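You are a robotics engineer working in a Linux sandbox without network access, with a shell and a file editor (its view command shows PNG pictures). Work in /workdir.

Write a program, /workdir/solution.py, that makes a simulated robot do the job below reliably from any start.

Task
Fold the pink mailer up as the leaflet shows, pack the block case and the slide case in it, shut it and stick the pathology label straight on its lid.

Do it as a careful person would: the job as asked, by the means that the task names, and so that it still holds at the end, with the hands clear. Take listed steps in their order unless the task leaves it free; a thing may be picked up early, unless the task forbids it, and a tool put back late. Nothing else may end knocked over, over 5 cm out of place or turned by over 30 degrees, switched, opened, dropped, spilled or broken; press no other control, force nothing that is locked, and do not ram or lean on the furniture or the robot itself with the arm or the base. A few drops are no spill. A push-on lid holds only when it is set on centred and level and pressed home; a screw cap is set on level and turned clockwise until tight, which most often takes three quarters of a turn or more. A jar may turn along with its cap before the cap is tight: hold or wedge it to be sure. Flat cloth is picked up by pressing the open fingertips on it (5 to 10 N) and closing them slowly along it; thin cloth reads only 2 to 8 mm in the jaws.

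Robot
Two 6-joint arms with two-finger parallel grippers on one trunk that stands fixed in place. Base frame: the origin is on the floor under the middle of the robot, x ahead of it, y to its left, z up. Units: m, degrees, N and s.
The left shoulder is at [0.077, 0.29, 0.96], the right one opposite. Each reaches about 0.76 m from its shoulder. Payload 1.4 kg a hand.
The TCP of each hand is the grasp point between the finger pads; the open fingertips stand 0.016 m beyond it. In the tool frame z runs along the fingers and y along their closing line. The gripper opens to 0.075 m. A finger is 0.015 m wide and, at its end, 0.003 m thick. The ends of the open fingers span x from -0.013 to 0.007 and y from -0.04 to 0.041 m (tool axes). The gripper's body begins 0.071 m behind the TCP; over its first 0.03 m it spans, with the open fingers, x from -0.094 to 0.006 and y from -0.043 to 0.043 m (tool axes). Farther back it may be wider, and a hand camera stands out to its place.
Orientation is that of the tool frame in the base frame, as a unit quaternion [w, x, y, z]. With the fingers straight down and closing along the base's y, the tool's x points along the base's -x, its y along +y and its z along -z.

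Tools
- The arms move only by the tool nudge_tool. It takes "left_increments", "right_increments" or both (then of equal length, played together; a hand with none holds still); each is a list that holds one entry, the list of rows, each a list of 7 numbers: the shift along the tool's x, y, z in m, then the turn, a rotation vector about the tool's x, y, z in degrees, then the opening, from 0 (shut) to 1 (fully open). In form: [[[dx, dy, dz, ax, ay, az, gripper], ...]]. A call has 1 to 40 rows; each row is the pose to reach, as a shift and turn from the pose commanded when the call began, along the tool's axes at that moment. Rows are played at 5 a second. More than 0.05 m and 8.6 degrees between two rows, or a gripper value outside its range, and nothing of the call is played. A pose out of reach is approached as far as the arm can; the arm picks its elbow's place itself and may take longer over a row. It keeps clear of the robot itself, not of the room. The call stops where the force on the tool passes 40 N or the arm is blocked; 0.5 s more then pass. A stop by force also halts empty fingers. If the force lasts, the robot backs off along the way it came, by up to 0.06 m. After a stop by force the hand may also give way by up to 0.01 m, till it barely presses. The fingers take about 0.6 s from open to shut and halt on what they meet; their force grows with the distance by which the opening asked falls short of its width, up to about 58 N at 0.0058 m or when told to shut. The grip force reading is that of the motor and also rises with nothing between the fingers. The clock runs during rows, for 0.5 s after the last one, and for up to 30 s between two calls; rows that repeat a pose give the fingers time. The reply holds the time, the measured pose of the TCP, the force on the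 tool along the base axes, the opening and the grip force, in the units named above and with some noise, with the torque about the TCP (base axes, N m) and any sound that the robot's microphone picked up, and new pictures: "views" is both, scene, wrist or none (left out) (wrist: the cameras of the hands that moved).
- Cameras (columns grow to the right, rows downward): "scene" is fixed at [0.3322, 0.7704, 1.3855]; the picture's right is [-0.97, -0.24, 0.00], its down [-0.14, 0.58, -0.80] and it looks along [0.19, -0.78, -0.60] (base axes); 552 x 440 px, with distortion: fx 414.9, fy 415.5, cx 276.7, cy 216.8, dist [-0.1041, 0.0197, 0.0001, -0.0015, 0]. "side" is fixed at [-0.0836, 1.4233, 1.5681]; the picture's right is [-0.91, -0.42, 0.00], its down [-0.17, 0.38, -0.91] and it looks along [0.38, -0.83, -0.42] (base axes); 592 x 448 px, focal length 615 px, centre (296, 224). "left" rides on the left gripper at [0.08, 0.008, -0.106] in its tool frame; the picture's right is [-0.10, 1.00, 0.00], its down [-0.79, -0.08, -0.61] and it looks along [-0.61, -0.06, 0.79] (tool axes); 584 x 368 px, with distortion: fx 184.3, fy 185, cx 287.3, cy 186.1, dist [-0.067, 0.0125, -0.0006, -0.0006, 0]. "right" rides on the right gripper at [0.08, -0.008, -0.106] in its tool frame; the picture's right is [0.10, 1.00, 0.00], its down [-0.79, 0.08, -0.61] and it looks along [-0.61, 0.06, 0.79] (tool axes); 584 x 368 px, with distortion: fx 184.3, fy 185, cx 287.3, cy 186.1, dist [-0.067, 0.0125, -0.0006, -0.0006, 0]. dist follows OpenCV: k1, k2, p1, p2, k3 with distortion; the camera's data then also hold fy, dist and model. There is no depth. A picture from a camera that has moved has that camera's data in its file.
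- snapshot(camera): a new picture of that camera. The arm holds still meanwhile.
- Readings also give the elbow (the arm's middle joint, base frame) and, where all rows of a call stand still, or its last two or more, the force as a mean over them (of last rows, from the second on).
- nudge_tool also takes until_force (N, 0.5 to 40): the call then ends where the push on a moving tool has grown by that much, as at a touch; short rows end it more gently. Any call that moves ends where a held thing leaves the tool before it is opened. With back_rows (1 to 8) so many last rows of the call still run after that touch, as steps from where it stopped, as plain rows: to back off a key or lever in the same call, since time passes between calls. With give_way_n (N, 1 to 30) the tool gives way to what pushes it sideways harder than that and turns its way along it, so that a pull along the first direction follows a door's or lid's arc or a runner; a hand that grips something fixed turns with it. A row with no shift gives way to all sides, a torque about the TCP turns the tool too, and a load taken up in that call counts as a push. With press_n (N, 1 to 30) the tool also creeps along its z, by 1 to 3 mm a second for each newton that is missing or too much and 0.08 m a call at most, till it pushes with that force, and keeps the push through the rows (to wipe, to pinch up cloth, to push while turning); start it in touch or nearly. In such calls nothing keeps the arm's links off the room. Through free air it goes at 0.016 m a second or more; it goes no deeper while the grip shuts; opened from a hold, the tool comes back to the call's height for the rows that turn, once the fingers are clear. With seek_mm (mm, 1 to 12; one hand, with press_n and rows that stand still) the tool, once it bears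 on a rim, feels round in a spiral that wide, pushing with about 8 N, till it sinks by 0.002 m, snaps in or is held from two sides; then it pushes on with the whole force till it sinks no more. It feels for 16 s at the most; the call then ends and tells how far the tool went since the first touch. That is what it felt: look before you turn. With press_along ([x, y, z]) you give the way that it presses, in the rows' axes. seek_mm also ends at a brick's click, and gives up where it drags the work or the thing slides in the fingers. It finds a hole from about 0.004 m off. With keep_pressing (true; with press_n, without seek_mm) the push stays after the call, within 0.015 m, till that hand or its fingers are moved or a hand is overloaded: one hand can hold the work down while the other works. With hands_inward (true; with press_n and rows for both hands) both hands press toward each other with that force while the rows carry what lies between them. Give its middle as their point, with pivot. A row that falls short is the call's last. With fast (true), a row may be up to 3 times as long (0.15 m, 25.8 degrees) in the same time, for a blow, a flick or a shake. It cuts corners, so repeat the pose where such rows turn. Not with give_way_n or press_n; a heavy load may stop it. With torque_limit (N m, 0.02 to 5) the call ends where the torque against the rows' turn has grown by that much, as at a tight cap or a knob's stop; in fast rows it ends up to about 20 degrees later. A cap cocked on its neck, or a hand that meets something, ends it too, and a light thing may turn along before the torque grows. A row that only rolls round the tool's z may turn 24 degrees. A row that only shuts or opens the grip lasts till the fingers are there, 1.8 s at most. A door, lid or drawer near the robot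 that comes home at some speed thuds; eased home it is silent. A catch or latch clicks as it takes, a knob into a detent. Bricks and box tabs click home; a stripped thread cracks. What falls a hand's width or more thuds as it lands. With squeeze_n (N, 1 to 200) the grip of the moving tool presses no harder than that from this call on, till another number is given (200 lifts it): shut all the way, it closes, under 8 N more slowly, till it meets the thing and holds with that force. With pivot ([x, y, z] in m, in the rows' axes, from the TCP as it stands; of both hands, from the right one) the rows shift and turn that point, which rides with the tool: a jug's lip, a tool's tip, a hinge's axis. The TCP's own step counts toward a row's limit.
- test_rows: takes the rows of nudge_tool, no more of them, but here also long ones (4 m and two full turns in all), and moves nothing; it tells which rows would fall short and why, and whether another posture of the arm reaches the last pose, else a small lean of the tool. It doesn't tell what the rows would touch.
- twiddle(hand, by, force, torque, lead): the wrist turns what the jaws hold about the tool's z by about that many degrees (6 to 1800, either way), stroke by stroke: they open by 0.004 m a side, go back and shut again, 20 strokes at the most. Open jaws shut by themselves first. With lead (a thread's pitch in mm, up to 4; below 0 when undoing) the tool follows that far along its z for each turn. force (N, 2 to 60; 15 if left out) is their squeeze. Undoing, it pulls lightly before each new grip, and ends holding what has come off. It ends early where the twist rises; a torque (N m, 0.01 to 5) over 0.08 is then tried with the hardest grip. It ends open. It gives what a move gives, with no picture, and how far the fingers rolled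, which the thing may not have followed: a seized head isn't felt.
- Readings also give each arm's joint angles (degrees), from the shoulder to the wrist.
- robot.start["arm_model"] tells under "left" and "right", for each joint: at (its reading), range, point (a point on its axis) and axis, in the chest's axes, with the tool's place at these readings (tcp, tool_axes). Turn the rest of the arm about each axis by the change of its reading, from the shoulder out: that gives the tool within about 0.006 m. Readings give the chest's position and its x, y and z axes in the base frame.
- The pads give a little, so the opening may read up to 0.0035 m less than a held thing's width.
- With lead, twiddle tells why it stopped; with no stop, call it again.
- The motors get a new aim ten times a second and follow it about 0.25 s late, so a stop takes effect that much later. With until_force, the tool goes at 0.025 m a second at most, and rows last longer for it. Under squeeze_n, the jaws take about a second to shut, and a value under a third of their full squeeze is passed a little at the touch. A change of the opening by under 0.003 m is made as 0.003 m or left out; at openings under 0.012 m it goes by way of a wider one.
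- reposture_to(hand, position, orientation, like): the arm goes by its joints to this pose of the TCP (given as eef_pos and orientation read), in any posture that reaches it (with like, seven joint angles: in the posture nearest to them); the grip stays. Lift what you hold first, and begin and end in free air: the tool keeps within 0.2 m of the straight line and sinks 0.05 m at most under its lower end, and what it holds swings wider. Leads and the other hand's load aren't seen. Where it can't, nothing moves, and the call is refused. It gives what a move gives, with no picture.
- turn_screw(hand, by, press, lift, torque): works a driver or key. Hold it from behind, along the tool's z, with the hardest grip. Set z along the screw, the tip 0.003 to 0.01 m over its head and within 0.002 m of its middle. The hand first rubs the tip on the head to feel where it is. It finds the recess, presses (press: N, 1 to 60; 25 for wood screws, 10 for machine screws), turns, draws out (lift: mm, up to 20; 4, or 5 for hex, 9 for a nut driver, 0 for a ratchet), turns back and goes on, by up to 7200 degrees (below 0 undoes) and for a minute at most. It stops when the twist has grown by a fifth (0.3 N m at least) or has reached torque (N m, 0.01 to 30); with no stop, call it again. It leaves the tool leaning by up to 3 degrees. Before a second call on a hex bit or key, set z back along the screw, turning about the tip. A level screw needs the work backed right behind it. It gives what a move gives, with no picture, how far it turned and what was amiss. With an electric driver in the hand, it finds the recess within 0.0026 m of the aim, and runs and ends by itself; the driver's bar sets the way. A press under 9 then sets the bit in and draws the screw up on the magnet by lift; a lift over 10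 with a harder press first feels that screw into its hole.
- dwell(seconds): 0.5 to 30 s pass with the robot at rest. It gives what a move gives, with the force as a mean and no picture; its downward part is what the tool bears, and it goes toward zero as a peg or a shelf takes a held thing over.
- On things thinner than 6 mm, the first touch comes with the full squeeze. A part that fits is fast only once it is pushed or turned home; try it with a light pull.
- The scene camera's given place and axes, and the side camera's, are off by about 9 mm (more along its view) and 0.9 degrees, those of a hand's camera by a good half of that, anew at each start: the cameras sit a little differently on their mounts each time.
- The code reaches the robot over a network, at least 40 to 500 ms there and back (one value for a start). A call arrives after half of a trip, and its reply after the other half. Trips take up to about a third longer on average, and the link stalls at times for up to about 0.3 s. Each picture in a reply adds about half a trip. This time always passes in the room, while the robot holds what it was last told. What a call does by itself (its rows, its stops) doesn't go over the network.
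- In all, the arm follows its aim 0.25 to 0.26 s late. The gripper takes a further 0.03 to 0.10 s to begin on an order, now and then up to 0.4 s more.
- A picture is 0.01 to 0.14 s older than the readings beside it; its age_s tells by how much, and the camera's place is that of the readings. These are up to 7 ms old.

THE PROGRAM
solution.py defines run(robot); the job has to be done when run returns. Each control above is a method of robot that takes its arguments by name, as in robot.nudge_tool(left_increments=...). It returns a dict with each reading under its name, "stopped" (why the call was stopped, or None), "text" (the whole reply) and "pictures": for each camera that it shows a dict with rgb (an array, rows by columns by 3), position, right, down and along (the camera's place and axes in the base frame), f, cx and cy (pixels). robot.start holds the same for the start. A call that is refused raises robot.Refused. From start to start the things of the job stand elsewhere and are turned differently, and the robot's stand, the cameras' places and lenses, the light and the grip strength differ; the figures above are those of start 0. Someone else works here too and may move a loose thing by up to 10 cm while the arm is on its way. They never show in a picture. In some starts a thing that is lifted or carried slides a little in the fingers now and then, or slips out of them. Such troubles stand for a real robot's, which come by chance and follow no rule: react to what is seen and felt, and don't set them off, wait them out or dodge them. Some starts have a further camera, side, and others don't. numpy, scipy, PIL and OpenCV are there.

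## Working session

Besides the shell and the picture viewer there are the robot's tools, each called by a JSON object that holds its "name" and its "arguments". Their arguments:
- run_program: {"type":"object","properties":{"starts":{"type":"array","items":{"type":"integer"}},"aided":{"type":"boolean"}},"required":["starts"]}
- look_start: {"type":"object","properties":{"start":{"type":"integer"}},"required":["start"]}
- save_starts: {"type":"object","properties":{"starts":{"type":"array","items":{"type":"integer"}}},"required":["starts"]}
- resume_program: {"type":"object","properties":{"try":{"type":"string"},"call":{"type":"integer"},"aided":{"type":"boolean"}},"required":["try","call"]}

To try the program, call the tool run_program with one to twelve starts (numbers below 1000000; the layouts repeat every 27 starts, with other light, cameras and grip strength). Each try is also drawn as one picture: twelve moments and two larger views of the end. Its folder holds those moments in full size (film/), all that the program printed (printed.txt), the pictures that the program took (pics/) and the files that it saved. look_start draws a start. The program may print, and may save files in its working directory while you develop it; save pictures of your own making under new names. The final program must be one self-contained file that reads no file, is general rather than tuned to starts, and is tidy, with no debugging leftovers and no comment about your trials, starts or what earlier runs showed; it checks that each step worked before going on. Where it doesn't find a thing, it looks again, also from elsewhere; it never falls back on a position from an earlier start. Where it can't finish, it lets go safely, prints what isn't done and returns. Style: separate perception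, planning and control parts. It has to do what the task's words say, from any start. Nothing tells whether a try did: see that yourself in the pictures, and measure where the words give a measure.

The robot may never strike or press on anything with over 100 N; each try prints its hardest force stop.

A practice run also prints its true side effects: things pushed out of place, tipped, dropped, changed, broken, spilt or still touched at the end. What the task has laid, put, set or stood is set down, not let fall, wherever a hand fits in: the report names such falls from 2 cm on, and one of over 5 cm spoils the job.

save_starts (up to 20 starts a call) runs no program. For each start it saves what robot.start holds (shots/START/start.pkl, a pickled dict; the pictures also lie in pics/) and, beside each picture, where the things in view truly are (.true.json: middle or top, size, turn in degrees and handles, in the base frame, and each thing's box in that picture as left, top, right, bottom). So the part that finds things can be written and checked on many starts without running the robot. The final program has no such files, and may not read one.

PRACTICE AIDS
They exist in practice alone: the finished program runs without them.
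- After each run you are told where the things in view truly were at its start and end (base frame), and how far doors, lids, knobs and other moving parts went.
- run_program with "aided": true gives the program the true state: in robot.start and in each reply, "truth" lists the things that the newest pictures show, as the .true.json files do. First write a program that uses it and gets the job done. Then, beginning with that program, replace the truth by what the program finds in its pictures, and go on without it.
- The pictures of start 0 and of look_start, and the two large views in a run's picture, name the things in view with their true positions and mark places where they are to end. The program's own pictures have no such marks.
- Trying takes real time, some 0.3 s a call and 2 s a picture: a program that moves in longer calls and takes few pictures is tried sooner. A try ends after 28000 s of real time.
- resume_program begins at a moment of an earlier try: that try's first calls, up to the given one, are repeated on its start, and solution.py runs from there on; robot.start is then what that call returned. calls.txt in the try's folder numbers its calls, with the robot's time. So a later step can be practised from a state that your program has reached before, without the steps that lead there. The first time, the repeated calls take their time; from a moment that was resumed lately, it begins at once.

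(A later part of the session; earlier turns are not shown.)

```bash
cd /workdir; tail -40 runs/082_start19/log.txt | cut -c1-220; cat src/h.py | head -150; cat dev/m0.py dev/all.sh; ls runs/082_start19; head -5 runs/082_start19/calls.txt | cut -c1-300
```

```text
   1 travel<park L[-242 -142 175] e[-2.2 -0.9 0.6] F[0 1 -0] w75.1
   2 travel<park R[437 -142 172] e[-2.8 -0.4 -1.6] F[-0 -0 1] w75.1
   3 travel<park L[-238 -145 171] e[1.6 -3.2 -2.7] F[-0 -2 -0] w75.1
   4 travel<park L[-242 -141 174] e[-1.8 0.5 0.4] F[0 -0 -1] w75.1
   5 travel<visit R[190 -152 248] e[-0.4 -1.8 -2.0] F[1 -2 -2] w75.1
   7 travel<visit R[131 -31 188] e[0.9 -1.0 -2.3] F[-1 1 0] w75.1
   9 travel<visit R[311 29 207] e[1.1 -0.8 -2.8] F[0 -2 -1] w75.1
   11 travel<park R[441 -141 173] e[0.6 0.3 -0.6] F[-0 3 1] w75.1
   12 travel<visit L[-67 -153 247] e[2.8 -3.3 -2.8] F[-0 -3 -1] w75.1
   14 travel<visit L[-11 -31 186] e[-1.3 -0.8 -4.0] F[1 -0 2] w75.1
   16 travel<visit L[-190 27 207] e[-0.4 -2.5 -2.9] F[-0 -3 -1] w75.1
   18 travel<park L[-241 -140 175] e[-0.9 1.2 1.2] F[-0 1 0] w75.1
 CAL#0 6/6 [376.9 222.2 -85.1]err[-1.8 -11.0 -0.7]1.9 strain[0.6 0.8 0.3 0.6 0.6 0.4] [-0.9 0.6 -0.2 3.3 -0.4 2.5][-5.3 -3.4 0.2 -0.2 -0.0 0.0] [1.2 -0.7 0.5 -1.4 0.4 0.0][-5.5 5.0 -3.4 0.3 -0.3 -0.1]
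 THING#1 block case 0.35 [470.4 -179.0 747.0]-83.8 err[-6.7 4.9 -1.0]2.2
 THING#2 slide case 0.07 [398.6 -187.3 748.2]-83.2 err[-3.4 4.9 0.2]2.8
 THING#3 label 0.16 [568.5 -168.2 823.9]-84.3 err[-10.6 3.3 0.9]1.7
   choose 20 drag_free 1 ['.'] [109.  98.  20. 396.  83.  40.  83.  46. 106. 140.]
   20 travel<drag_free R[411 -19 25] e[1.2 -6.4 -1.6] F[1 -4 10] w0.0 g40 || M(388 221|-87 t0)
   22 rise<drag_free R[418 -51 80] e[-3.2 5.1 2.7] F[1 -0 -1] w0.0 g39 || 
 THING#4 slide case 0.70 [398.9 -181.2 744.6]-83.3 err[-9.5 5.5 -3.4]2.7
TRUE slide case {'name': 'slide case', 'centre': [0.394, -0.191, 0.757], 'size': [0.084, 0.032, 0.018], 'yaw': -86.0, 'tilt': 0, 'foot_top_z': [0.748, 0.766]}
   choose 20 drag_free 1 ['.'] [104. 163.  20. 398.  84.  40.  83.  34.  67.  33.]
   25 travel<drag_free R[408 53 28] e[0.7 -5.7 0.4] F[1 -5 9] w0.0 g39 || 
   27 rise<drag_free R[364 60 80] e[1.2 4.6 2.6] F[-0 -0 -0] w0.0 g40 || 
 THING#5 block case 0.13 [470.2 -151.4 748.1]-82.7 err[-10.2 5.1 0.1]2.3
TRUE block case {'name': 'block case', 'centre': [0.466, -0.162, 0.758], 'size': [0.072, 0.046, 0.02], 'yaw': -85.0, 'tilt': 0, 'foot_top_z': [0.748, 0.768]}
   29 travel<park L[-124 -57 175] e[-1.0 0.9 0.6] F[1 2 -1] w75.1
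   30 travel<park R[553 -118 174] e[-1.4 -1.9 -0.3] F[-0 2 -0] w0.0 g40
   31 travel<park L[-123 -58 175] e[0.3 0.2 -0.0] F[-0 2 0] w75.1
== end call 31 71s M(388 221 1|-87 t0) 


# ---------------- development harness ----------------
import pickle, os, sys, copy, signal, time, traceback
def _alarm(*a): raise SystemExit('WATCHDOG')
signal.signal(signal.SIGALRM,_alarm)
np.set_printoptions(precision=1, suppress=True, linewidth=170)
TRUTH_NAME={n:'pink mailer '+{'front':'front wall','back':'back wall','tuck':'tuck flap'}.get(n,n.replace('outer','outer wall').replace('inner','inner wall').replace(' top',' wall top').replace(' wing',' lid wing')) for n in CREASES}
SHORT={n:{'front':'F','back':'B','lid':'Lid','tuck':'Tk'}.get(n,''.join(w[0] for w in n.split()).upper()) for n in CREASES}
LOG=open('log.txt','w',buffering=1); SPY=JOB=None; STOP_AT=None; TWEAK={}
def log(*a): print(*a,file=LOG)
def vec(v,f='%.1f'): return '['+' '.join(f%x for x in v)+']'
def angs(a,fresh=None): return ' '.join('%s=%.0f%s'%(SHORT[n],v,'' if fresh is None or n in fresh else '?') for n,v in a.items() if abs(v)>2.5)
Arm.told=0
class Spy:
    def __init__(s,robot):
        global SPY; SPY=s
        s.r=robot; s.start=robot.start; signal.alarm(300); s.Refused=robot.Refused; s.n=0; s.truth={}; s.angles=dict.fromkeys(CREASES,0.); s.fresh=set(); s.time=0; s.note(robot.start)
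        if RESUME: s.start=dict(s.start,pictures={h:robot.snapshot(camera=h)['pictures'][h] for h in HANDS})
    def note(s,r):
        s.time=r.get('time',s.time)
        if 'left_ft_force' in r: s.last=r
        for t in r.get('truth') or ():
            s.truth[t['name']]=t
            for n in CREASES:
                if t['name']==TRUTH_NAME[n]: s.angles[n]=t['now']; s.fresh.add(n)
    def __getattr__(s,name):
        f=getattr(s.r,name)
        def call(**k):
            if name!='snapshot': s.fresh=set()
            signal.alarm(1500); r=f(**k); s.n+=1; s.note(r); signal.alarm(300)
            if s.n>4000: raise SystemExit('TOO MANY CALLS')
            for l in r['text'].split('\n'):
                if l and (name!='snapshot' or 'heard' in l) and not l.startswith(('left_','right_','chest','time','left joints','right joints','truth')): log('   >>',s.n,l[:160])
            return r
        return call
    def place(s,name='pink mailer'):
        t=s.truth.get('pathology label' if name=='label' else name)
        return t and flat_pose(t['centre'][0]*1e3,t['centre'][1]*1e3,t['yaw'],740 if name=='pink mailer' else t['centre'][2]*1e3-t['size'][2]*500)
    def news(s):
        t=s.truth.get('pink mailer'); old=s.__dict__.setdefault('told',{}); o=[]
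        if not t: return ''
        p=np.r_[np.multiply(t['centre'][:2],1e3),t['yaw']*2,t['tilt']*2]
        if abs(p-old.get('p',1e9)).max()>2.5: old['p']=p; o.append('M(%.0f %.0f|%g t%g)'%(*p[:2],t['yaw'],t['tilt']))
        for n in CREASES:
            if n in s.fresh and abs(s.angles[n]-old.get(n,0))>2.5: old[n]=s.angles[n]; o.append('%s=%.0f'%(SHORT[n],s.angles[n]))
        return ' '.join(o)
    def text(s):
        t=s.truth.get('pink mailer')
        return t and 'M(%.0f %.0f %.0f|%g t%g) '%(*np.multiply(t['centre'],1e3)-(0,0,740),t['yaw'],t['tilt'])+angs(s.angles,s.fresh)
def wrapm(cls,name):
    def deco(g):
        if cls is None: f=globals()[name]; globals()[name]=lambda *a,**k:g(f,*a,**k)
        else: f=getattr(cls,name); setattr(cls,name,lambda *a,**k:g(f,*a,**k))
    return deco
def caller():
    return '<'.join([f.name for f in traceback.extract_stack()[::-1] if f.name[0] not in '<_' and f.name not in('caller','move','attempt','work','run','call')][:3])
@wrapm(Arms,'move')
def _move(f,A,*a,**k):
    f(A,*a,**k); Bi=inverse(JOB.mailer.place); o=[]
    for h in HANDS:
        if h in k or A[h].force.any() and np.linalg.norm(A[h].tool[:3,3]-A[h].told)>1.5:
            A[h].told=A[h].tool[:3,3]; p=apply(Bi@A[h].tool,TIP); o.append('%s%s e%s F%s w%.1f'%(h[0].upper(),vec(p,'%.0f'),vec(p-apply(Bi@A[h].goal,TIP)),vec(Bi[:3,:3]@A[h].felt,'%.0f'),A[h].width)+(' g%.0f'%A[h].grip if A[h].grip>3 else ''))
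    who=caller()
    if any(w in who for w in TWEAK.get('peek',())) and not any(w in who for w in ('visit','park','settle')):
        for c in TWEAK.get('cams',['scene']): A.listen(SPY.snapshot(camera=c))
        o.append('|| '+SPY.news())
        if ('tuck' in who and 'start' not in who or 'shut_lid' in who) and 'let_go' not in who and 'hold' not in who:
            h=[h for h in HANDS if h in k][0]; fr=JOB.mailer.folded({n:SPY.angles[n] for n in ('lid','tuck','back')}).frames(); tips=sorted((apply(A[h].tool,(7,s*A[h].width/2,19)) for s in (1,-1)),key=lambda p:apply(Bi,p)[1])
            o.append('a%.0f t%.0f front%s rear%s'%(SPY.angles['lid'],SPY.angles['tuck'],vec(apply(inverse(fr['tuck']),tips[0])[1:]-(214,0),'%.0f'),vec(apply(inverse(fr['lid']),tips[1])[1:]-(214,0),'%.0f')))
    log('  ',SPY.n,who.rsplit('<',1)[0] if who.count('<')>1 else who,*o)
@wrapm(Planner,'rooms')
def _rooms(f,P,*a):
    r=f(P,*a)
    if min(r)<min(getattr(P,'why',[1e9])): P.why=np.round(r)
    return r
@wrapm(Planner,'choose')
def _choose(f,P,options,trial,*a,**k):
    seen=[]
    def t(*o):
        P.why=[1e9]; seen.append([o,None,False])
        for r in trial(*o): seen[-1][1]=P.why; yield r
        seen[-1][2]=True
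    try: return f(P,options,t,*a,**k)
    finally:
        pr=lambda o:[x if np.size(x)<4 else '.' for x in o if not hasattr(x,'tool')]
        if os.environ.get('WHY'):
            for o,w,_ in seen[:40]: log('        ',pr(o),w)
        done=[x for x in seen if x[2]]
        if done: log('   choose %.0f'%min(done[-1][1]),caller(),len(seen),pr(done[-1][0]),done[-1][1])
def rel(a,b): d=inverse(b)@a; return vec(d[:3,3])+'%.1f'%yaw_of(d)
def pack_pic(p): return dict(hand=p.hand,joints=p.joints,slack=JOINT_SLACK,rgb=np.uint8(np.clip(p.rgb+.5,0,255)),blocked=np.packbits(p.blocked>.5),offsets=p.camera.arm.offsets,error=p.camera.error,given=p.camera.given,focal=p.camera.focal)
def dump(kind,pictures,**k):
    if 'FAKE' in globals(): return
    os.makedirs('looks',exist_ok=True); i=len(os.listdir('looks'))
    pickle.dump(dict(kind=kind,n=SPY.n,pics=[pack_pic(p) for p in pictures],truth=SPY.truth,true_angles=SPY.angles,fresh=SPY.fresh,**k),open('looks/%03d.pkl'%i,'wb')); return i
@wrapm(None,'fit')
def _fit(f,*a,**k):
    global LAST_FIT; LAST_FIT=f(*a,**k); return LAST_FIT
LAST_FIT=Fit(0,0,0)
@wrapm(None,'track_mailer')
def _track(f,pictures,mailer,unsure):
    t=time.process_time(); m=f(pictures,mailer,unsure); i=dump('mailer',pictures,place=mailer.place,angles=mailer.angles,unsure=unsure,seen=m and (m.place,m.angles))
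    log(' SEE#%s %.2f %.0fs'%(i,LAST_FIT.support,time.process_time()-t),'NONE' if m is None else vec(place_of(m))+' moved'+rel(m.place,mailer.place)+' '+angs(m.angles))
    if SPY.truth and m:
        d={n:m.angles[n]-SPY.angles[n] for n in SPY.fresh}; log('   true',SPY.text(),'| err',rel(m.place,SPY.place()),'!!' if max(map(abs,d.values()),default=0)>7 else '',angs(d))
    return m
@wrapm(None,'find_thing')
def _thing(f,pictures,name,z):
    p=f(pictures,name,z); i=dump('thing',pictures,name=name,z=z,seen=p); t=SPY.place(name)
    log(' THING#%s'%i,name,'%.2f'%LAST_FIT.support,'NONE' if p is None else vec(p[:3,3])+'%.1f'%yaw_of(p)+(' err'+rel(p,t) if t is not None else '')); return p
@wrapm(None,'fit_thing')
def _fthing(f,pictures,name,place,*a):
    p=f(pictures,name,place,*a)
    if 'find_thing' not in caller(): log(' HELD#%s'%dump('held',pictures,name=name,place=place,seen=p.place),name,'%.2f'%p.support,rel(p.place,place))
    return p
@wrapm(None,'lies_in')
def _lies(f,picture,name,mailer):
    r=f(picture,name,mailer); log(' LIES#%s'%dump('lies',[picture],name=name,place=mailer.place),name,r); return r
@wrapm(Eyes,'calibrate')
def _cal(f,E,pictures,blank):
    m=f(E,pictures,blank); i=dump('cal',pictures,place=blank.place,seen=m and (m.place,m.angles))
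    log(' CAL#%s'%i,'%d/%d'%(len(E.series[-1][1]) if m else 0,len(pictures)),'NONE' if m is None else vec(place_of(m))+('err'+rel(m.place,SPY.place()) if SPY.truth else '')+' strain'+vec([abs(p.jitter/JOINT_SLACK).max() for p in pictures]),*[vec(E.arms[h].offsets)+vec(E[h].error) for h in HANDS]); return m
@wrapm(Failure,'__init__')
def _fail(f,e,*a): f(e,*a); log(' FAILURE',*a,caller())
def state(job):
    return dict(n=SPY.n,arms={h:job.arms[h].__dict__ for h in HANDS},mailer=(job.mailer.place,job.mailer.angles),table=job.table.__dict__,things=job.things,done=job.done,obstacles=job.planner.obstacles,
        cams={h:(job.eyes[h].error,job.eyes[h].gains,job.eyes[h].given) for h in HANDS},series=len(job.eyes.series),angles=SPY.angles,truth=SPY.truth)
@wrapm(Job,'attempt')
def _attempt(f,job,action,creases):
    name=next(job.steps())[0]
    if STOP_AT and any(w in name for w in STOP_AT) or job.tries[name]>TWEAK.get('tries',99): pickle.dump(state(job),open('ck_%d.pkl'%SPY.n,'wb')); log('== stop at call',SPY.n); raise SystemExit
    log('==',name,'| call',SPY.n,'%.0fs'%SPY.time); pickle.dump(state(job),open('ck_%d.pkl'%SPY.n,'wb'))
    f(job,action,creases)
@wrapm(Job,'__init__')
def _init(f,job,robot):
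    global JOB; f(job,robot); JOB=job
def restore(job,path):
    d=pickle.load(open('/workdir/runs/'+path+'.pkl','rb')); SPY.n=TWEAK.get('n',d['n']); SPY.angles=d['angles']; SPY.truth=d['truth']
    job.mailer=Mailer(*d['mailer']); job.table=Table.__new__(Table); job.table.__dict__=d['table']; job.things=d['things']; job.done=d['done']; job.planner.obstacles=d['obstacles']; job.eyes.series=[None]*d['series']; job.survey=lambda:None
    for h in HANDS:
        job.arms[h].__dict__.update(d['arms'][h]); job.arms[h].__dict__.update(TWEAK.get(h,{})); job.eyes[h].error,job.eyes[h].gains,job.eyes[h].given=d['cams'][h]
        if 'FAKE' in globals(): FAKE.cmd[h]=job.arms[h].command; FAKE.nudge_tool(**{h+'_increments':[[[0]*6+[job.arms[h].gap/75]]]})
RESUME=None; _run=run
def run(robot):
    if RESUME: wrapm(Job,'__init__')(lambda f,job,r:(f(job,r),restore(job,RESUME))[0])
    try: _run(Spy(robot))
    except SystemExit as e: log('EXIT',e)
    except Exception: log(traceback.format_exc()); print(traceback.format_exc()[-600:])
    log('== end call',SPY.n,'%.0fs'%SPY.time,SPY.text())

#!/bin/bash
# fake-run layouts; prints one line each
cp /workdir/solution.py /tmp/sol_all.py
printf "%s\n" "$@" | OMP_NUM_THREADS=1 OPENBLAS_NUM_THREADS=1 SOL=/tmp/sol_all.py xargs -P2 -I{} sh -c 'timeout 400 python3 /workdir/dev/fake.py {} > /tmp/fake_{}.out 2>&1'
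for s in "$@"; do f=/tmp/fake/$s/log.txt
 echo "$s: slides $(grep -c '== sliding' $f) at $(grep -A40 '== raising the front' $f | grep -m1 SEE | grep -o '\[[^]]*\]' | head -1) then $(grep SEE $f | tail -1| grep -o '\[[^]]*\]' | head -1) $(tail -1 $f | cut -c8-22) $(head -c 90 /tmp/fake_$s.out) $(grep FAILURE $f | sort | uniq -c | sort -rn | head -3 | cut -c6-90 | tr '\n' ';') $(grep -c '!! arms' $f)!"
done
calls.txt
film
film.png
log.txt
looks
pics
printed.txt
solution.py
1 2.2 s nudge_tool
2 3.9 s nudge_tool
3 5.0 s nudge_tool
4 6.0 s nudge_tool
5 8.5 s nudge_tool
```

```bash
cd /workdir; cat dev/m3.py; ./mk dev/m3.py && mkdir -p bak/083 && cp src/*.py bak/083/ && tail -3 solution.py
```

```text
TWEAK={'peek':['catch','push_over','roll_over','lock_side','shut_lid','tuck_in','follow'],'cams':['scene']}
    except Exception: log(traceback.format_exc()); print(traceback.format_exc()[-600:])
    log('== end call',SPY.n,'%.0fs'%SPY.time,SPY.text())
TWEAK={'peek':['catch','push_over','roll_over','lock_side','shut_lid','tuck_in','follow'],'cams':['scene']}
```

{"name": "run_program", "arguments": {"starts": [56,57,61,62,79,73,80,55,64,58,59,60], "aided": true}}

```text
start 56: the program ran to its end; ended at 1192 s after 726 calls; force stops 0; side effects: none; picture: runs/083_start56/film.png
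truly, at the start (base frame, m): pink mailer middle [0.404, 0.277, 0.741], turned -104.0 degrees; block case middle [0.47, -0.11, 0.758], turned -90.0 degrees; pink mailer inside top [0.408, 0.277, 0.743], turned -104.0 degrees; slide case middle [0.398, -0.11, 0.757], turned -90.0 degrees; pathology label middle [0.571, -0.11, 0.823], turned -90.0 degrees; pink mailer right front ear middle [0.3, 0.198, 0.741], turned to -0.0 degrees (shut 90.0, open 0.0); pink mailer front wall middle [0.324, 0.297, 0.741], turned to 0.0 degrees (shut 90.0, open 0.0); pink mailer right outer wall middle [0.377, 0.166, 0.741], turned to -0.0 degrees (shut 90.0, open 0.0); pink mailer right wall top middle [0.368, 0.132, 0.741], turned to -0.0 degrees (shut 90.0, open 0.0); pink mailer right inner wall middle [0.36, 0.099, 0.741], turned to -0.0 degrees (shut 90.0, open 0.0); pink mailer right back ear middle [0.459, 0.158, 0.741], turned to 0.0 degrees (shut 90.0, open 0.0); pink mailer back wall middle [0.485, 0.257, 0.741], turned to -0.0 degrees (shut 90.0, open 0.0); pink mailer left front ear middle [0.35, 0.397, 0.741], turned to -0.0 degrees (shut 90.0, open 0.0); pink mailer left outer wall middle [0.432, 0.389, 0.741], turned to -0.0 degrees (shut 90.0, open 0.0); pink mailer left back ear middle [0.508, 0.357, 0.741], turned to 0.0 degrees (shut 90.0, open 0.0); pink mailer left wall top middle [0.441, 0.423, 0.741], turned to -0.0 degrees (shut 90.0, open 0.0)
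truly, at the end (base frame, m): pink mailer middle [0.413, 0.092, 0.741], turned -88.0 degrees; block case middle [0.414, 0.063, 0.753], turned -177.0 degrees; pink mailer inside top [0.417, 0.092, 0.743], turned -88.0 degrees; slide case middle [0.408, 0.122, 0.752], turned -178.0 degrees; pathology label middle [0.417, 0.075, 0.804], turned -89.0 degrees; pink mailer left wall top middle [0.411, 0.172, 0.805], turned to 81.9 degrees (shut 90.0, open 0.0); pink mailer left front ear middle [0.381, 0.171, 0.772], turned to 89.5 degrees (shut 90.0, open 0.0); pink mailer left outer wall middle [0.411, 0.175, 0.773], turned to 89.6 degrees (shut 90.0, open 0.0); pink mailer left inner wall middle [0.411, 0.168, 0.775], turned to 97.4 degrees (shut 90.0, open 0.0); pink mailer left lid wing middle [0.413, 0.16, 0.78], turned to 100.9 degrees (shut 90.0, open 0.0); pink mailer left back ear middle [0.439, 0.173, 0.771], turned to 89.5 degrees (shut 90.0, open 0.0); pink mailer front wall middle [0.361, 0.09, 0.773], turned to 89.2 degrees (shut 90.0, open 0.0); pink mailer lid middle [0.413, 0.092, 0.802], turned to 91.5 degrees (shut 90.0, open 0.0); pink mailer tuck flap middle [0.364, 0.09, 0.772], turned to 88.1 degrees (shut 90.0, open 0.0); pink mailer back wall middle [0.464, 0.093, 0.773], turned to 91.2 degrees (shut 90.0, open 0.0); dispatch board middle [0.52, -0.11, 0.744], turned -90.0 degrees
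truly, parts that move: pink mailer right front ear turns from 90 (shut) to 0 (open) degrees: -0 at the start, -26 to 161 on the way, 89.4 at the end; pink mailer front wall turns from 90 (shut) to 0 (open) degrees: 0 at the start, 0 to 145.8 on the way, 89.2 at the end; pink mailer right outer wall turns from 90 (shut) to 0 (open) degrees: -0 at the start, -0.1 to 90.6 on the way, 89.6 at the end; pink mailer right wall top turns from 90 (shut) to 0 (open) degrees: -0 at the start, -0.1 to 98.1 on the way, 86.8 at the end; pink mailer right inner wall turns from 90 (shut) to 0 (open) degrees: -0 at the start, -0 to 103.3 on the way, 92.5 at the end; pink mailer right back ear turns from 90 (shut) to 0 (open) degrees: 0 at the start, 0 to 169.4 on the way, 89.5 at the end; pink mailer back wall turns from 90 (shut) to 0 (open) degrees: -0 at the start, -0 to 91.2 on the way, 91.2 at the end; pink mailer left front ear turns from 90 (shut) to 0 (open) degrees: -0 at the start, -27.4 to 156.8 on the way, 89.5 at the end

start 57: the program ran to its end; ended at 1122 s after 672 calls; force stops 0; side effects: none; picture: runs/083_start57/film.png
truly, at the start (base frame, m): pink mailer middle [0.431, 0.208, 0.741], turned -58.0 degrees; block case middle [0.554, -0.137, 0.758], turned -96.0 degrees; pink mailer inside top [0.434, 0.211, 0.743], turned -58.0 degrees; slide case middle [0.482, -0.129, 0.757], turned -96.0 degrees; pathology label middle [0.654, -0.148, 0.823], turned -96.0 degrees; pink mailer front wall middle [0.361, 0.165, 0.741], turned to 0.0 degrees (shut 90.0, open 0.0); pink mailer right front ear middle [0.417, 0.078, 0.741], turned to -0.0 degrees (shut 90.0, open 0.0); pink mailer left front ear middle [0.308, 0.252, 0.741],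 turned to -0.0 degrees (shut 90.0, open 0.0); pink mailer right outer wall middle [0.492, 0.111, 0.741], turned to -0.0 degrees (shut 90.0, open 0.0); pink mailer left outer wall middle [0.37, 0.306, 0.741], turned to -0.0 degrees (shut 90.0, open 0.0); pink mailer right wall top middle [0.511, 0.082, 0.741], turned to -0.0 degrees (shut 90.0, open 0.0); pink mailer left wall top middle [0.351, 0.335, 0.741], turned to -0.0 degrees (shut 90.0, open 0.0); pink mailer right inner wall middle [0.529, 0.053, 0.741], turned to -0.0 degrees (shut 90.0, open 0.0); pink mailer back wall middle [0.502, 0.253, 0.741], turned to -0.0 degrees (shut 90.0, open 0.0); pink mailer left inner wall middle [0.333, 0.364, 0.741], turned to -0.0 degrees (shut 90.0, open 0.0); pink mailer right back ear middle [0.555, 0.165, 0.741], turned to 0.0 degrees (shut 90.0, open 0.0)
truly, at the end (base frame, m): pink mailer middle [0.418, 0.074, 0.741], turned -85.0 degrees; block case middle [0.426, 0.044, 0.753], turned -175.0 degrees; pink mailer inside top [0.422, 0.074, 0.743], turned -85.0 degrees; slide case middle [0.414, 0.101, 0.752], turned -175.0 degrees; pathology label middle [0.421, 0.055, 0.804], turned -86.0 degrees; pink mailer left wall top middle [0.411, 0.154, 0.805], turned to 80.9 degrees (shut 90.0, open 0.0); pink mailer left front ear middle [0.382, 0.151, 0.772], turned to 89.5 degrees (shut 90.0, open 0.0); pink mailer left outer wall middle [0.411, 0.157, 0.773], turned to 89.6 degrees (shut 90.0, open 0.0); pink mailer left inner wall middle [0.411, 0.15, 0.775], turned to 98.3 degrees (shut 90.0, open 0.0); pink mailer left lid wing middle [0.413, 0.142, 0.78], turned to 100.4 degrees (shut 90.0, open 0.0); pink mailer left back ear middle [0.439, 0.156, 0.771],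 turned to 89.5 degrees (shut 90.0, open 0.0); pink mailer lid middle [0.418, 0.074, 0.802], turned to 91.5 degrees (shut 90.0, open 0.0); pink mailer front wall middle [0.366, 0.07, 0.773], turned to 89.2 degrees (shut 90.0, open 0.0); pink mailer tuck flap middle [0.369, 0.07, 0.772], turned to 88.1 degrees (shut 90.0, open 0.0); pink mailer back wall middle [0.468, 0.078, 0.773], turned to 91.2 degrees (shut 90.0, open 0.0); pink mailer right wall top middle [0.424, -0.006, 0.805], turned to 87.2 degrees (shut 90.0, open 0.0)
truly, parts that move: pink mailer front wall turns from 90 (shut) to 0 (open) degrees: 0 at the start, 0 to 146.1 on the way, 89.2 at the end; pink mailer right front ear turns from 90 (shut) to 0 (open) degrees: -0 at the start, -26.6 to 158.7 on the way, 89.4 at the end; pink mailer left front ear turns from 90 (shut) to 0 (open) degrees: -0 at the start, -27.9 to 157.8 on the way, 89.5 at the end; pink mailer right outer wall turns from 90 (shut) to 0 (open) degrees: -0 at the start, -0 to 90.5 on the way, 89.6 at the end; pink mailer left outer wall turns from 90 (shut) to 0 (open) degrees: -0 at the start, -0 to 90.4 on the way, 89.6 at the end; pink mailer right wall top turns from 90 (shut) to 0 (open) degrees: -0 at the start, -0 to 98 on the way, 87.2 at the end; pink mailer left wall top turns from 90 (shut) to 0 (open) degrees: -0 at the start, -0 to 98.1 on the way, 80.9 at the end; pink mailer right inner wall turns from 90 (shut) to 0 (open) degrees: -0 at the start, -0 to 109.2 on the way, 92.2 at the end

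start 61: the program ran to its end; ended at 671 s after 338 calls; force stops 0; side effects: none; picture: runs/083_start61/film.png
truly, at the start (base frame, m): pink mailer middle [0.344, 0.199, 0.741], turned -131.0 degrees; block case middle [0.474, -0.135, 0.758], turned -91.0 degrees; pink mailer inside top [0.347, 0.196, 0.743], turned -131.0 degrees; slide case middle [0.402, -0.134, 0.757], turned -91.0 degrees; pathology label middle [0.574, -0.137, 0.823], turned -91.0 degrees; pink mailer back wall middle [0.406, 0.144, 0.741], turned to -0.0 degrees (shut 90.0, open 0.0); pink mailer front wall middle [0.282, 0.254, 0.741], turned to 0.0 degrees (shut 90.0, open 0.0); pink mailer right outer wall middle [0.268, 0.113, 0.741], turned to -0.0 degrees (shut 90.0, open 0.0); pink mailer left outer wall middle [0.42, 0.285, 0.741], turned to -0.0 degrees (shut 90.0, open 0.0); pink mailer right back ear middle [0.337, 0.068, 0.741], turned to 0.0 degrees (shut 90.0, open 0.0); pink mailer left back ear middle [0.473, 0.222, 0.741], turned to 0.0 degrees (shut 90.0, open 0.0); pink mailer right front ear middle [0.215, 0.176, 0.741], turned to -0.0 degrees (shut 90.0, open 0.0); pink mailer left front ear middle [0.35, 0.33, 0.741], turned to -0.0 degrees (shut 90.0, open 0.0); pink mailer right wall top middle [0.245, 0.087, 0.741], turned to -0.0 degrees (shut 90.0, open 0.0); pink mailer left wall top middle [0.443, 0.311, 0.741], turned to -0.0 degrees (shut 90.0, open 0.0); pink mailer lid middle [0.467, 0.09, 0.741], turned to -0.0 degrees (shut 90.0, open 0.0)
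truly, at the end (base frame, m): pink mailer middle [0.443, 0.2, 0.742], turned -91.0 degrees; block case middle [0.474, -0.135, 0.758], turned -91.0 degrees; pink mailer inside top [0.447, 0.2, 0.743], turned -91.0 degrees; slide case middle [0.402, -0.134, 0.757], turned -91.0 degrees; pathology label middle [0.574, -0.137, 0.823], turned -91.0 degrees; pink mailer left front ear middle [0.414, 0.279, 0.773], turned to 92.0 degrees (shut 90.0, open 0.0); pink mailer front wall middle [0.39, 0.2, 0.773], turned to 87.2 degrees (shut 90.0, open 0.0); pink mailer left outer wall middle [0.445, 0.315, 0.742], turned to -0.0 degrees (shut 90.0, open 0.0); pink mailer left wall top middle [0.445, 0.35, 0.742], turned to -0.0 degrees (shut 90.0, open 0.0); pink mailer left inner wall middle [0.445, 0.384, 0.742], turned to 0.0 degrees (shut 90.0, open 0.0); pink mailer left back ear middle [0.526, 0.28, 0.764], turned to 86.3 degrees (shut 90.0, open 0.0); pink mailer right front ear middle [0.392, 0.098, 0.772], turned to 7.3 degrees (shut 90.0, open 0.0); pink mailer back wall middle [0.526, 0.199, 0.742], turned to -0.0 degrees (shut 90.0, open 0.0); pink mailer right outer wall middle [0.442, 0.085, 0.742], turned to -0.0 degrees (shut 90.0, open 0.0); pink mailer left lid wing middle [0.609, 0.293, 0.742], turned to 0.3 degrees (shut 90.0, open 0.0); pink mailer right wall top middle [0.442, 0.05, 0.742], turned to -0.0 degrees (shut 90.0, open 0.0)
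truly, parts that move: pink mailer back wall turns from 90 (shut) to 0 (open) degrees: -0 at the start, -0 to 0.2 on the way, -0 at the end; pink mailer front wall turns from 90 (shut) to 0 (open) degrees: 0 at the start, 0 to 146.5 on the way, 87.2 at the end; pink mailer right outer wall turns from 90 (shut) to 0 (open) degrees: -0 at the start, -0 to 0.6 on the way, -0 at the end; pink mailer left outer wall turns from 90 (shut) to 0 (open) degrees: -0 at the start, -0.1 to 0.1 on the way, -0 at the end; pink mailer right back ear turns from 90 (shut) to 0 (open) degrees: 0 at the start, -0.1 to 0.5 on the way, 0.5 at the end; pink mailer left back ear turns from 90 (shut) to 0 (open) degrees: 0 at the start, 0 to 169.3 on the way, 86.3 at the end; pink mailer right front ear turns from 90 (shut) to 0 (open) degrees: -0 at the start, -27.9 to 23.6 on the way, 7.3 at the end; pink mailer left front ear turns from 90 (shut) to 0 (open) degrees: -0 at the start, -27.9 to 156.5 on the way, 92 at the end
Stopped: folding the right front ear did not work. Not done: folding the right front ear, bending the right back ear up, folding the right back ear, making the back and right walls, making the left wall, packing the block case, packing the slide case, folding the tuck flap, folding the right wing, folding the left wing, shutting the lid, peeling the label off, laying the label on the lid, pressing the label down.

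start 62: the program ran to its end; ended at 971 s after 583 calls; force stops 0; side effects: none; picture: runs/083_start62/film.png
truly, at the start (base frame, m): pink mailer middle [0.486, 0.223, 0.741], turned 144.0 degrees; block case middle [0.52, -0.16, 0.758], turned -90.0 degrees; pink mailer inside top [0.484, 0.22, 0.743], turned 144.0 degrees; slide case middle [0.448, -0.16, 0.757], turned -90.0 degrees; pathology label middle [0.621, -0.16, 0.823], turned -90.0 degrees; pink mailer right lid wing middle [0.312, 0.147, 0.741], turned to 0.0 degrees (shut 90.0, open 0.0); pink mailer lid middle [0.389, 0.09, 0.741], turned to -0.0 degrees (shut 90.0, open 0.0); pink mailer tuck flap middle [0.343, 0.028, 0.741], turned to -0.0 degrees (shut 90.0, open 0.0); pink mailer right back ear middle [0.355, 0.218, 0.741], turned to 0.0 degrees (shut 90.0, open 0.0); pink mailer back wall middle [0.437, 0.156, 0.741], turned to -0.0 degrees (shut 90.0, open 0.0); pink mailer left lid wing middle [0.465, 0.034, 0.741], turned to 0.0 degrees (shut 90.0, open 0.0); pink mailer right outer wall middle [0.393, 0.291, 0.741], turned to -0.0 degrees (shut 90.0, open 0.0); pink mailer right wall top middle [0.365, 0.312, 0.741], turned to -0.0 degrees (shut 90.0, open 0.0); pink mailer left back ear middle [0.52, 0.097, 0.741], turned to 0.0 degrees (shut 90.0, open 0.0); pink mailer right inner wall middle [0.338, 0.332, 0.741], turned to -0.0 degrees (shut 90.0, open 0.0); pink mailer right front ear middle [0.452, 0.349, 0.741], turned to -0.0 degrees (shut 90.0, open 0.0)
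truly, at the end (base frame, m): pink mailer middle [0.436, 0.02, 0.741], turned -90.0 degrees; block case middle [0.435, -0.006, 0.753], turned -178.0 degrees; pink mailer inside top [0.44, 0.02, 0.743], turned -90.0 degrees; slide case middle [0.43, 0.051, 0.752], turned -179.0 degrees; pathology label middle [0.44, 0.006, 0.813], turned -92.0 degrees; pink mailer left wall top middle [0.436, 0.101, 0.805], turned to 82.5 degrees (shut 90.0, open 0.0); pink mailer left front ear middle [0.407, 0.101, 0.772], turned to 89.5 degrees (shut 90.0, open 0.0); pink mailer left outer wall middle [0.436, 0.104, 0.773], turned to 89.6 degrees (shut 90.0, open 0.0); pink mailer left lid wing middle [0.434, 0.088, 0.789], turned to 100.6 degrees (shut 90.0, open 0.0); pink mailer left inner wall middle [0.436, 0.097, 0.775], turned to 96.8 degrees (shut 90.0, open 0.0); pink mailer left back ear middle [0.465, 0.1, 0.771], turned to 89.5 degrees (shut 90.0, open 0.0); pink mailer right wall top middle [0.435, -0.06, 0.805], turned to 80.5 degrees (shut 90.0, open 0.0); pink mailer right front ear middle [0.406, -0.06, 0.772], turned to 89.5 degrees (shut 90.0, open 0.0); pink mailer right outer wall middle [0.435, -0.063, 0.773], turned to 89.6 degrees (shut 90.0, open 0.0); pink mailer right inner wall middle [0.435, -0.056, 0.775], turned to 98.8 degrees (shut 90.0, open 0.0); pink mailer right lid wing middle [0.434, -0.047, 0.789], turned to 100.8 degrees (shut 90.0, open 0.0)
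truly, parts that move: pink mailer right lid wing turns from 90 (shut) to 0 (open) degrees: 0 at the start, 0 to 172 on the way, 100.8 at the end; pink mailer lid turns from 90 (shut) to 0 (open) degrees: -0 at the start, -8.9 to 83 on the way, 81.4 at the end; pink mailer tuck flap turns from 90 (shut) to 0 (open) degrees: -0 at the start, -1.5 to 115.3 on the way, 97.2 at the end; pink mailer right back ear turns from 90 (shut) to 0 (open) degrees: 0 at the start, 0 to 168.9 on the way, 89.5 at the end; pink mailer back wall turns from 90 (shut) to 0 (open) degrees: -0 at the start, -0 to 91.2 on the way, 90.9 at the end; pink mailer left lid wing turns from 90 (shut) to 0 (open) degrees: 0 at the start, 0 to 172 on the way, 100.6 at the end; pink mailer right outer wall turns from 90 (shut) to 0 (open) degrees: -0 at the start, -0 to 90.5 on the way, 89.6 at the end; pink mailer right wall top turns from 90 (shut) to 0 (open) degrees: -0 at the start, -0 to 98.2 on the way, 80.5 at the end

start 79: the program ran to its end; ended at 1221 s after 637 calls; force stops 0; side effects: none; picture: runs/083_start79/film.png
truly, at the start (base frame, m): pink mailer middle [0.371, 0.222, 0.741], turned -115.0 degrees; block case middle [0.528, -0.182, 0.758], turned -86.0 degrees; pink mailer inside top [0.374, 0.221, 0.743], turned -115.0 degrees; slide case middle [0.456, -0.187, 0.757], turned -86.0 degrees; pathology label middle [0.628, -0.176, 0.823], turned -86.0 degrees; pink mailer right front ear middle [0.254, 0.163, 0.741], turned to -0.0 degrees (shut 90.0, open 0.0); pink mailer right outer wall middle [0.323, 0.118, 0.741], turned to -0.0 degrees (shut 90.0, open 0.0); pink mailer right wall top middle [0.308, 0.086, 0.741], turned to -0.0 degrees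 (shut 90.0, open 0.0); pink mailer front wall middle [0.295, 0.257, 0.741], turned to 0.0 degrees (shut 90.0, open 0.0); pink mailer right inner wall middle [0.294, 0.055, 0.741], turned to -0.0 degrees (shut 90.0, open 0.0); pink mailer right back ear middle [0.402, 0.095, 0.741], turned to 0.0 degrees (shut 90.0, open 0.0); pink mailer back wall middle [0.446, 0.188, 0.741], turned to -0.0 degrees (shut 90.0, open 0.0); pink mailer left front ear middle [0.339, 0.35, 0.741], turned to -0.0 degrees (shut 90.0, open 0.0); pink mailer left outer wall middle [0.418, 0.327, 0.741], turned to -0.0 degrees (shut 90.0, open 0.0); pink mailer right lid wing middle [0.48, 0.068, 0.741], turned to 0.0 degrees (shut 90.0, open 0.0); pink mailer left back ear middle [0.487, 0.282, 0.741], turned to 0.0 degrees (shut 90.0, open 0.0)
truly, at the end (base frame, m): pink mailer middle [0.43, 0.039, 0.741], turned -88.0 degrees; block case middle [0.426, 0.009, 0.753], turned -176.0 degrees; pink mailer inside top [0.434, 0.039, 0.743], turned -88.0 degrees; slide case middle [0.425, 0.067, 0.752], turned -179.0 degrees; pathology label middle [0.431, 0.02, 0.804], turned -90.0 degrees; pink mailer left wall top middle [0.427, 0.119, 0.805], turned to 82.3 degrees (shut 90.0, open 0.0); pink mailer left front ear middle [0.398, 0.118, 0.772], turned to 89.5 degrees (shut 90.0, open 0.0); pink mailer left outer wall middle [0.427, 0.122, 0.773], turned to 89.6 degrees (shut 90.0, open 0.0); pink mailer left inner wall middle [0.428, 0.115, 0.775], turned to 97.0 degrees (shut 90.0, open 0.0); pink mailer left lid wing middle [0.429, 0.106, 0.78], turned to 101.2 degrees (shut 90.0, open 0.0); pink mailer left back ear middle [0.456, 0.12, 0.771], turned to 89.5 degrees (shut 90.0, open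 0.0); pink mailer right wall top middle [0.433, -0.041, 0.805], turned to 82.6 degrees (shut 90.0, open 0.0); pink mailer right front ear middle [0.403, -0.042, 0.772], turned to 89.5 degrees (shut 90.0, open 0.0); pink mailer right outer wall middle [0.433, -0.045, 0.773], turned to 89.6 degrees (shut 90.0, open 0.0); pink mailer front wall middle [0.378, 0.037, 0.773], turned to 89.2 degrees (shut 90.0, open 0.0); pink mailer tuck flap middle [0.381, 0.037, 0.772], turned to 88.1 degrees (shut 90.0, open 0.0)
truly, parts that move: pink mailer right front ear turns from 90 (shut) to 0 (open) degrees: -0 at the start, -27.9 to 155 on the way, 89.5 at the end; pink mailer right outer wall turns from 90 (shut) to 0 (open) degrees: -0 at the start, -0.1 to 90.4 on the way, 89.6 at the end; pink mailer right wall top turns from 90 (shut) to 0 (open) degrees: -0 at the start, -0 to 98.9 on the way, 82.6 at the end; pink mailer front wall turns from 90 (shut) to 0 (open) degrees: 0 at the start, 0 to 146.9 on the way, 89.2 at the end; pink mailer right inner wall turns from 90 (shut) to 0 (open) degrees: -0 at the start, -0 to 102.5 on the way, 96.6 at the end; pink mailer right back ear turns from 90 (shut) to 0 (open) degrees: 0 at the start, 0 to 168.6 on the way, 89.5 at the end; pink mailer back wall turns from 90 (shut) to 0 (open) degrees: -0 at the start, -0 to 91.2 on the way, 91.2 at the end; pink mailer left front ear turns from 90 (shut) to 0 (open) degrees: -0 at the start, -27.9 to 156.6 on the way, 89.5 at the end

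start 73: the program ran to its end; ended at 953 s after 567 calls; force stops 0; side effects: none; picture: runs/083_start73/film.png
truly, at the start (base frame, m): pink mailer middle [0.388, 0.221, 0.741], turned -87.0 degrees; block case middle [0.466, -0.186, 0.758], turned -86.0 degrees; pink mailer inside top [0.392, 0.221, 0.743], turned -87.0 degrees; slide case middle [0.394, -0.191, 0.757], turned -86.0 degrees; pathology label middle [0.566, -0.179, 0.823], turned -86.0 degrees; pink mailer front wall middle [0.305, 0.217, 0.741], turned to 0.0 degrees (shut 90.0, open 0.0); pink mailer right front ear middle [0.312, 0.114, 0.741], turned to -0.0 degrees (shut 90.0, open 0.0); pink mailer right outer wall middle [0.394, 0.106, 0.741], turned to -0.0 degrees (shut 90.0, open 0.0); pink mailer right wall top middle [0.396, 0.071, 0.741], turned to -0.0 degrees (shut 90.0, open 0.0); pink mailer left front ear middle [0.301, 0.319, 0.741], turned to -0.0 degrees (shut 90.0, open 0.0); pink mailer right inner wall middle [0.397, 0.037, 0.741], turned to -0.0 degrees (shut 90.0, open 0.0); pink mailer back wall middle [0.471, 0.225, 0.741], turned to -0.0 degrees (shut 90.0, open 0.0); pink mailer right back ear middle [0.475, 0.122, 0.741], turned to 0.0 degrees (shut 90.0, open 0.0); pink mailer left outer wall middle [0.382, 0.336, 0.741], turned to -0.0 degrees (shut 90.0, open 0.0); pink mailer left wall top middle [0.381, 0.37, 0.741], turned to -0.0 degrees (shut 90.0, open 0.0); pink mailer left back ear middle [0.464, 0.327, 0.741], turned to 0.0 degrees (shut 90.0, open 0.0)
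truly, at the end (base frame, m): pink mailer middle [0.424, 0.026, 0.741], turned -91.0 degrees; block case middle [0.423, -0.003, 0.753], turned -179.0 degrees; pink mailer inside top [0.428, 0.026, 0.743], turned -91.0 degrees; slide case middle [0.422, 0.062, 0.752], turned -174.0 degrees; pathology label middle [0.423, 0.007, 0.804], turned -92.0 degrees; pink mailer left wall top middle [0.426, 0.106, 0.805], turned to 81.8 degrees (shut 90.0, open 0.0); pink mailer left front ear middle [0.396, 0.107, 0.772], turned to 89.5 degrees (shut 90.0, open 0.0); pink mailer left outer wall middle [0.426, 0.11, 0.773], turned to 89.6 degrees (shut 90.0, open 0.0); pink mailer left inner wall middle [0.426, 0.103, 0.775], turned to 97.4 degrees (shut 90.0, open 0.0); pink mailer left lid wing middle [0.427, 0.094, 0.78], turned to 100.1 degrees (shut 90.0, open 0.0); pink mailer left back ear middle [0.454, 0.106, 0.771], turned to 89.5 degrees (shut 90.0, open 0.0); dispatch board middle [0.516, -0.182, 0.744], turned -86.0 degrees; pink mailer lid middle [0.424, 0.026, 0.802], turned to 91.5 degrees (shut 90.0, open 0.0); pink mailer front wall middle [0.372, 0.027, 0.773], turned to 89.2 degrees (shut 90.0, open 0.0); pink mailer tuck flap middle [0.375, 0.027, 0.772], turned to 88.1 degrees (shut 90.0, open 0.0); pink mailer right wall top middle [0.422, -0.054, 0.805], turned to 82.9 degrees (shut 90.0, open 0.0)
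truly, parts that move: pink mailer front wall turns from 90 (shut) to 0 (open) degrees: 0 at the start, 0 to 144.7 on the way, 89.2 at the end; pink mailer right front ear turns from 90 (shut) to 0 (open) degrees: -0 at the start, -22.8 to 160.7 on the way, 89.5 at the end; pink mailer right outer wall turns from 90 (shut) to 0 (open) degrees: -0 at the start, -0 to 90.6 on the way, 89.6 at the end; pink mailer right wall top turns from 90 (shut) to 0 (open) degrees: -0 at the start, -0 to 97.6 on the way, 82.9 at the end; pink mailer left front ear turns from 90 (shut) to 0 (open) degrees: -0 at the start, -25.1 to 157.6 on the way, 89.5 at the end; pink mailer right inner wall turns from 90 (shut) to 0 (open) degrees: -0 at the start, -0 to 110.9 on the way, 96.4 at the end; pink mailer back wall turns from 90 (shut) to 0 (open) degrees: -0 at the start, -0 to 91.2 on the way, 91.2 at the end; pink mailer right back ear turns from 90 (shut) to 0 (open) degrees: 0 at the start, 0 to 168.9 on the way, 89.5 at the end

start 80: the program ran to its end; ended at 1010 s after 566 calls; force stops 0; side effects: none; picture: runs/083_start80/film.png
truly, at the start (base frame, m): pink mailer middle [0.478, 0.182, 0.741], turned -104.0 degrees; block case middle [0.624, -0.191, 0.758], turned -100.0 degrees; pink mailer inside top [0.482, 0.181, 0.743], turned -104.0 degrees; slide case middle [0.553, -0.179, 0.757], turned -100.0 degrees; pathology label middle [0.723, -0.209, 0.823], turned -100.0 degrees; pink mailer right front ear middle [0.374, 0.102, 0.741], turned to -0.0 degrees (shut 90.0, open 0.0); pink mailer front wall middle [0.398, 0.202, 0.741], turned to 0.0 degrees (shut 90.0, open 0.0); pink mailer right outer wall middle [0.45, 0.071, 0.741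], turned to -0.0 degrees (shut 90.0, open 0.0); pink mailer right wall top middle [0.442, 0.037, 0.741], turned to -0.0 degrees (shut 90.0, open 0.0); pink mailer right inner wall middle [0.434, 0.004, 0.741], turned to -0.0 degrees (shut 90.0, open 0.0); pink mailer right back ear middle [0.533, 0.063, 0.741], turned to 0.0 degrees (shut 90.0, open 0.0); pink mailer left front ear middle [0.423, 0.301, 0.741], turned to -0.0 degrees (shut 90.0, open 0.0); pink mailer back wall middle [0.559, 0.162, 0.741], turned to -0.0 degrees (shut 90.0, open 0.0); pink mailer left outer wall middle [0.506, 0.294, 0.741], turned to -0.0 degrees (shut 90.0, open 0.0); pink mailer left wall top middle [0.514, 0.328, 0.741], turned to -0.0 degrees (shut 90.0, open 0.0); pink mailer right lid wing middle [0.615, 0.051, 0.741], turned to 0.0 degrees (shut 90.0, open 0.0)
truly, at the end (base frame, m): pink mailer middle [0.439, 0.049, 0.741], turned -97.0 degrees; block case middle [0.438, 0.027, 0.753], turned 173.0 degrees; pink mailer inside top [0.443, 0.048, 0.743], turned -97.0 degrees; slide case middle [0.577, -0.178, 0.757], turned -104.0 degrees; pathology label middle [0.723, -0.209, 0.823], turned -100.0 degrees; pink mailer left wall top middle [0.449, 0.128, 0.805], turned to 82.6 degrees (shut 90.0, open 0.0); pink mailer left front ear middle [0.42, 0.132, 0.772], turned to 89.4 degrees (shut 90.0, open 0.0); pink mailer left lid wing middle [0.503, 0.137, 0.854], turned to 0.8 degrees (shut 90.0, open 0.0); pink mailer left outer wall middle [0.45, 0.132, 0.773], turned to 89.6 degrees (shut 90.0, open 0.0); pink mailer left inner wall middle [0.449, 0.125, 0.775], turned to 96.7 degrees (shut 90.0, open 0.0); pink mailer left back ear middle [0.478, 0.125, 0.772], turned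 to 89.5 degrees (shut 90.0, open 0.0); pink mailer front wall middle [0.388, 0.055, 0.773], turned to 89.3 degrees (shut 90.0, open 0.0); pink mailer tuck flap middle [0.493, 0.042, 0.932], turned to 0.0 degrees (shut 90.0, open 0.0); pink mailer right lid wing middle [0.48, -0.052, 0.854], turned to 0.6 degrees (shut 90.0, open 0.0); pink mailer lid middle [0.492, 0.042, 0.854], turned to 0.0 degrees (shut 90.0, open 0.0); pink mailer right wall top middle [0.43, -0.031, 0.805], turned to 84.1 degrees (shut 90.0, open 0.0)
truly, parts that move: pink mailer right front ear turns from 90 (shut) to 0 (open) degrees: -0 at the start, -27.9 to 160.9 on the way, 89.4 at the end; pink mailer front wall turns from 90 (shut) to 0 (open) degrees: 0 at the start, 0 to 146.8 on the way, 89.3 at the end; pink mailer right outer wall turns from 90 (shut) to 0 (open) degrees: -0 at the start, -0 to 90.4 on the way, 89.6 at the end; pink mailer right wall top turns from 90 (shut) to 0 (open) degrees: -0 at the start, -0 to 98.2 on the way, 84.1 at the end; pink mailer right inner wall turns from 90 (shut) to 0 (open) degrees: -0 at the start, -0 to 108.2 on the way, 95.2 at the end; pink mailer right back ear turns from 90 (shut) to 0 (open) degrees: 0 at the start, 0 to 156.8 on the way, 89.4 at the end; pink mailer left front ear turns from 90 (shut) to 0 (open) degrees: -0 at the start, -27.9 to 156 on the way, 89.4 at the end; pink mailer back wall turns from 90 (shut) to 0 (open) degrees: -0 at the start, -0 to 90 on the way, 89.4 at the end
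Stopped: packing the slide case did not work. Not done: packing the slide case, folding the tuck flap, folding the right wing, folding the left wing, shutting the lid, peeling the label off, laying the label on the lid, pressing the label down.

start 55: the program ran to its end; ended at 1071 s after 596 calls; force stops 0; side effects: none; picture: runs/083_start55/film.png
truly, at the start (base frame, m): pink mailer middle [0.478, 0.057, 0.741], turned -112.0 degrees; block case middle [0.638, -0.224, 0.758], turned -95.0 degrees; pink mailer inside top [0.482, 0.055, 0.743], turned -112.0 degrees; slide case middle [0.566, -0.217, 0.757], turned -95.0 degrees; pathology label middle [0.738, -0.233, 0.823], turned -95.0 degrees; pink mailer right inner wall middle [0.409, -0.113, 0.741], turned to -0.0 degrees (shut 90.0, open 0.0); pink mailer right front ear middle [0.364, -0.007, 0.741], turned to -0.0 degrees (shut 90.0, open 0.0); pink mailer front wall middle [0.402, 0.088, 0.741], turned to 0.0 degrees (shut 90.0, open 0.0); pink mailer right wall top middle [0.422, -0.082, 0.741], turned to -0.0 degrees (shut 90.0, open 0.0); pink mailer right outer wall middle [0.435, -0.05, 0.741], turned to -0.0 degrees (shut 90.0, open 0.0); pink mailer left front ear middle [0.442, 0.182, 0.741], turned to -0.0 degrees (shut 90.0, open 0.0); pink mailer right back ear middle [0.515, -0.069, 0.741], turned to 0.0 degrees (shut 90.0, open 0.0); pink mailer left outer wall middle [0.522, 0.163, 0.741], turned to -0.0 degrees (shut 90.0, open 0.0); pink mailer right lid wing middle [0.594, -0.094, 0.741], turned to 0.0 degrees (shut 90.0, open 0.0); pink mailer left wall top middle [0.535, 0.195, 0.741], turned to -0.0 degrees (shut 90.0, open 0.0); pink mailer back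 wall middle [0.555, 0.025, 0.741], turned to -0.0 degrees (shut 90.0, open 0.0)
truly, at the end (base frame, m): pink mailer middle [0.47, 0.046, 0.741], turned -90.0 degrees; block case middle [0.469, 0.017, 0.753], turned -177.0 degrees; pink mailer inside top [0.474, 0.046, 0.743], turned -90.0 degrees; slide case middle [0.464, 0.072, 0.752], turned -180.0 degrees; pathology label middle [0.474, 0.027, 0.813], turned -91.0 degrees; pink mailer left wall top middle [0.469, 0.126, 0.805], turned to 83.1 degrees (shut 90.0, open 0.0); pink mailer left front ear middle [0.44, 0.126, 0.772], turned to 89.5 degrees (shut 90.0, open 0.0); pink mailer left outer wall middle [0.469, 0.129, 0.773], turned to 89.6 degrees (shut 90.0, open 0.0); pink mailer left lid wing middle [0.467, 0.113, 0.789], turned to 101.1 degrees (shut 90.0, open 0.0); pink mailer left inner wall middle [0.469, 0.122, 0.775], turned to 96.2 degrees (shut 90.0, open 0.0); pink mailer left back ear middle [0.497, 0.126, 0.771], turned to 89.5 degrees (shut 90.0, open 0.0); pink mailer tuck flap middle [0.421, 0.045, 0.79], turned to 97.5 degrees (shut 90.0, open 0.0); pink mailer front wall middle [0.418, 0.045, 0.773], turned to 89.7 degrees (shut 90.0, open 0.0); pink mailer lid middle [0.47, 0.046, 0.811], turned to 81.2 degrees (shut 90.0, open 0.0); pink mailer right wall top middle [0.47, -0.034, 0.805], turned to 82.1 degrees (shut 90.0, open 0.0); pink mailer right front ear middle [0.441, -0.035, 0.772], turned to 89.5 degrees (shut 90.0, open 0.0)
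truly, parts that move: pink mailer right inner wall turns from 90 (shut) to 0 (open) degrees: -0 at the start, -0 to 99.4 on the way, 97.2 at the end; pink mailer right front ear turns from 90 (shut) to 0 (open) degrees: -0 at the start, -26.8 to 161.4 on the way, 89.5 at the end; pink mailer front wall turns from 90 (shut) to 0 (open) degrees: 0 at the start, 0 to 146.1 on the way, 89.7 at the end; pink mailer right wall top turns from 90 (shut) to 0 (open) degrees: -0 at the start, -0 to 92.5 on the way, 82.1 at the end; pink mailer right outer wall turns from 90 (shut) to 0 (open) degrees: -0 at the start, -0.3 to 90.5 on the way, 89.6 at the end; pink mailer left front ear turns from 90 (shut) to 0 (open) degrees: -0 at the start, -27.5 to 154.7 on the way, 89.5 at the end; pink mailer right back ear turns from 90 (shut) to 0 (open) degrees: 0 at the start, 0 to 166.7 on the way, 89.5 at the end; pink mailer left outer wall turns from 90 (shut) to 0 (open) degrees: -0 at the start, -0 to 90.4 on the way, 89.6 at the end

start 64: the program ran to its end; ended at 1152 s after 588 calls; force stops 0; side effects: none; picture: runs/083_start64/film.png
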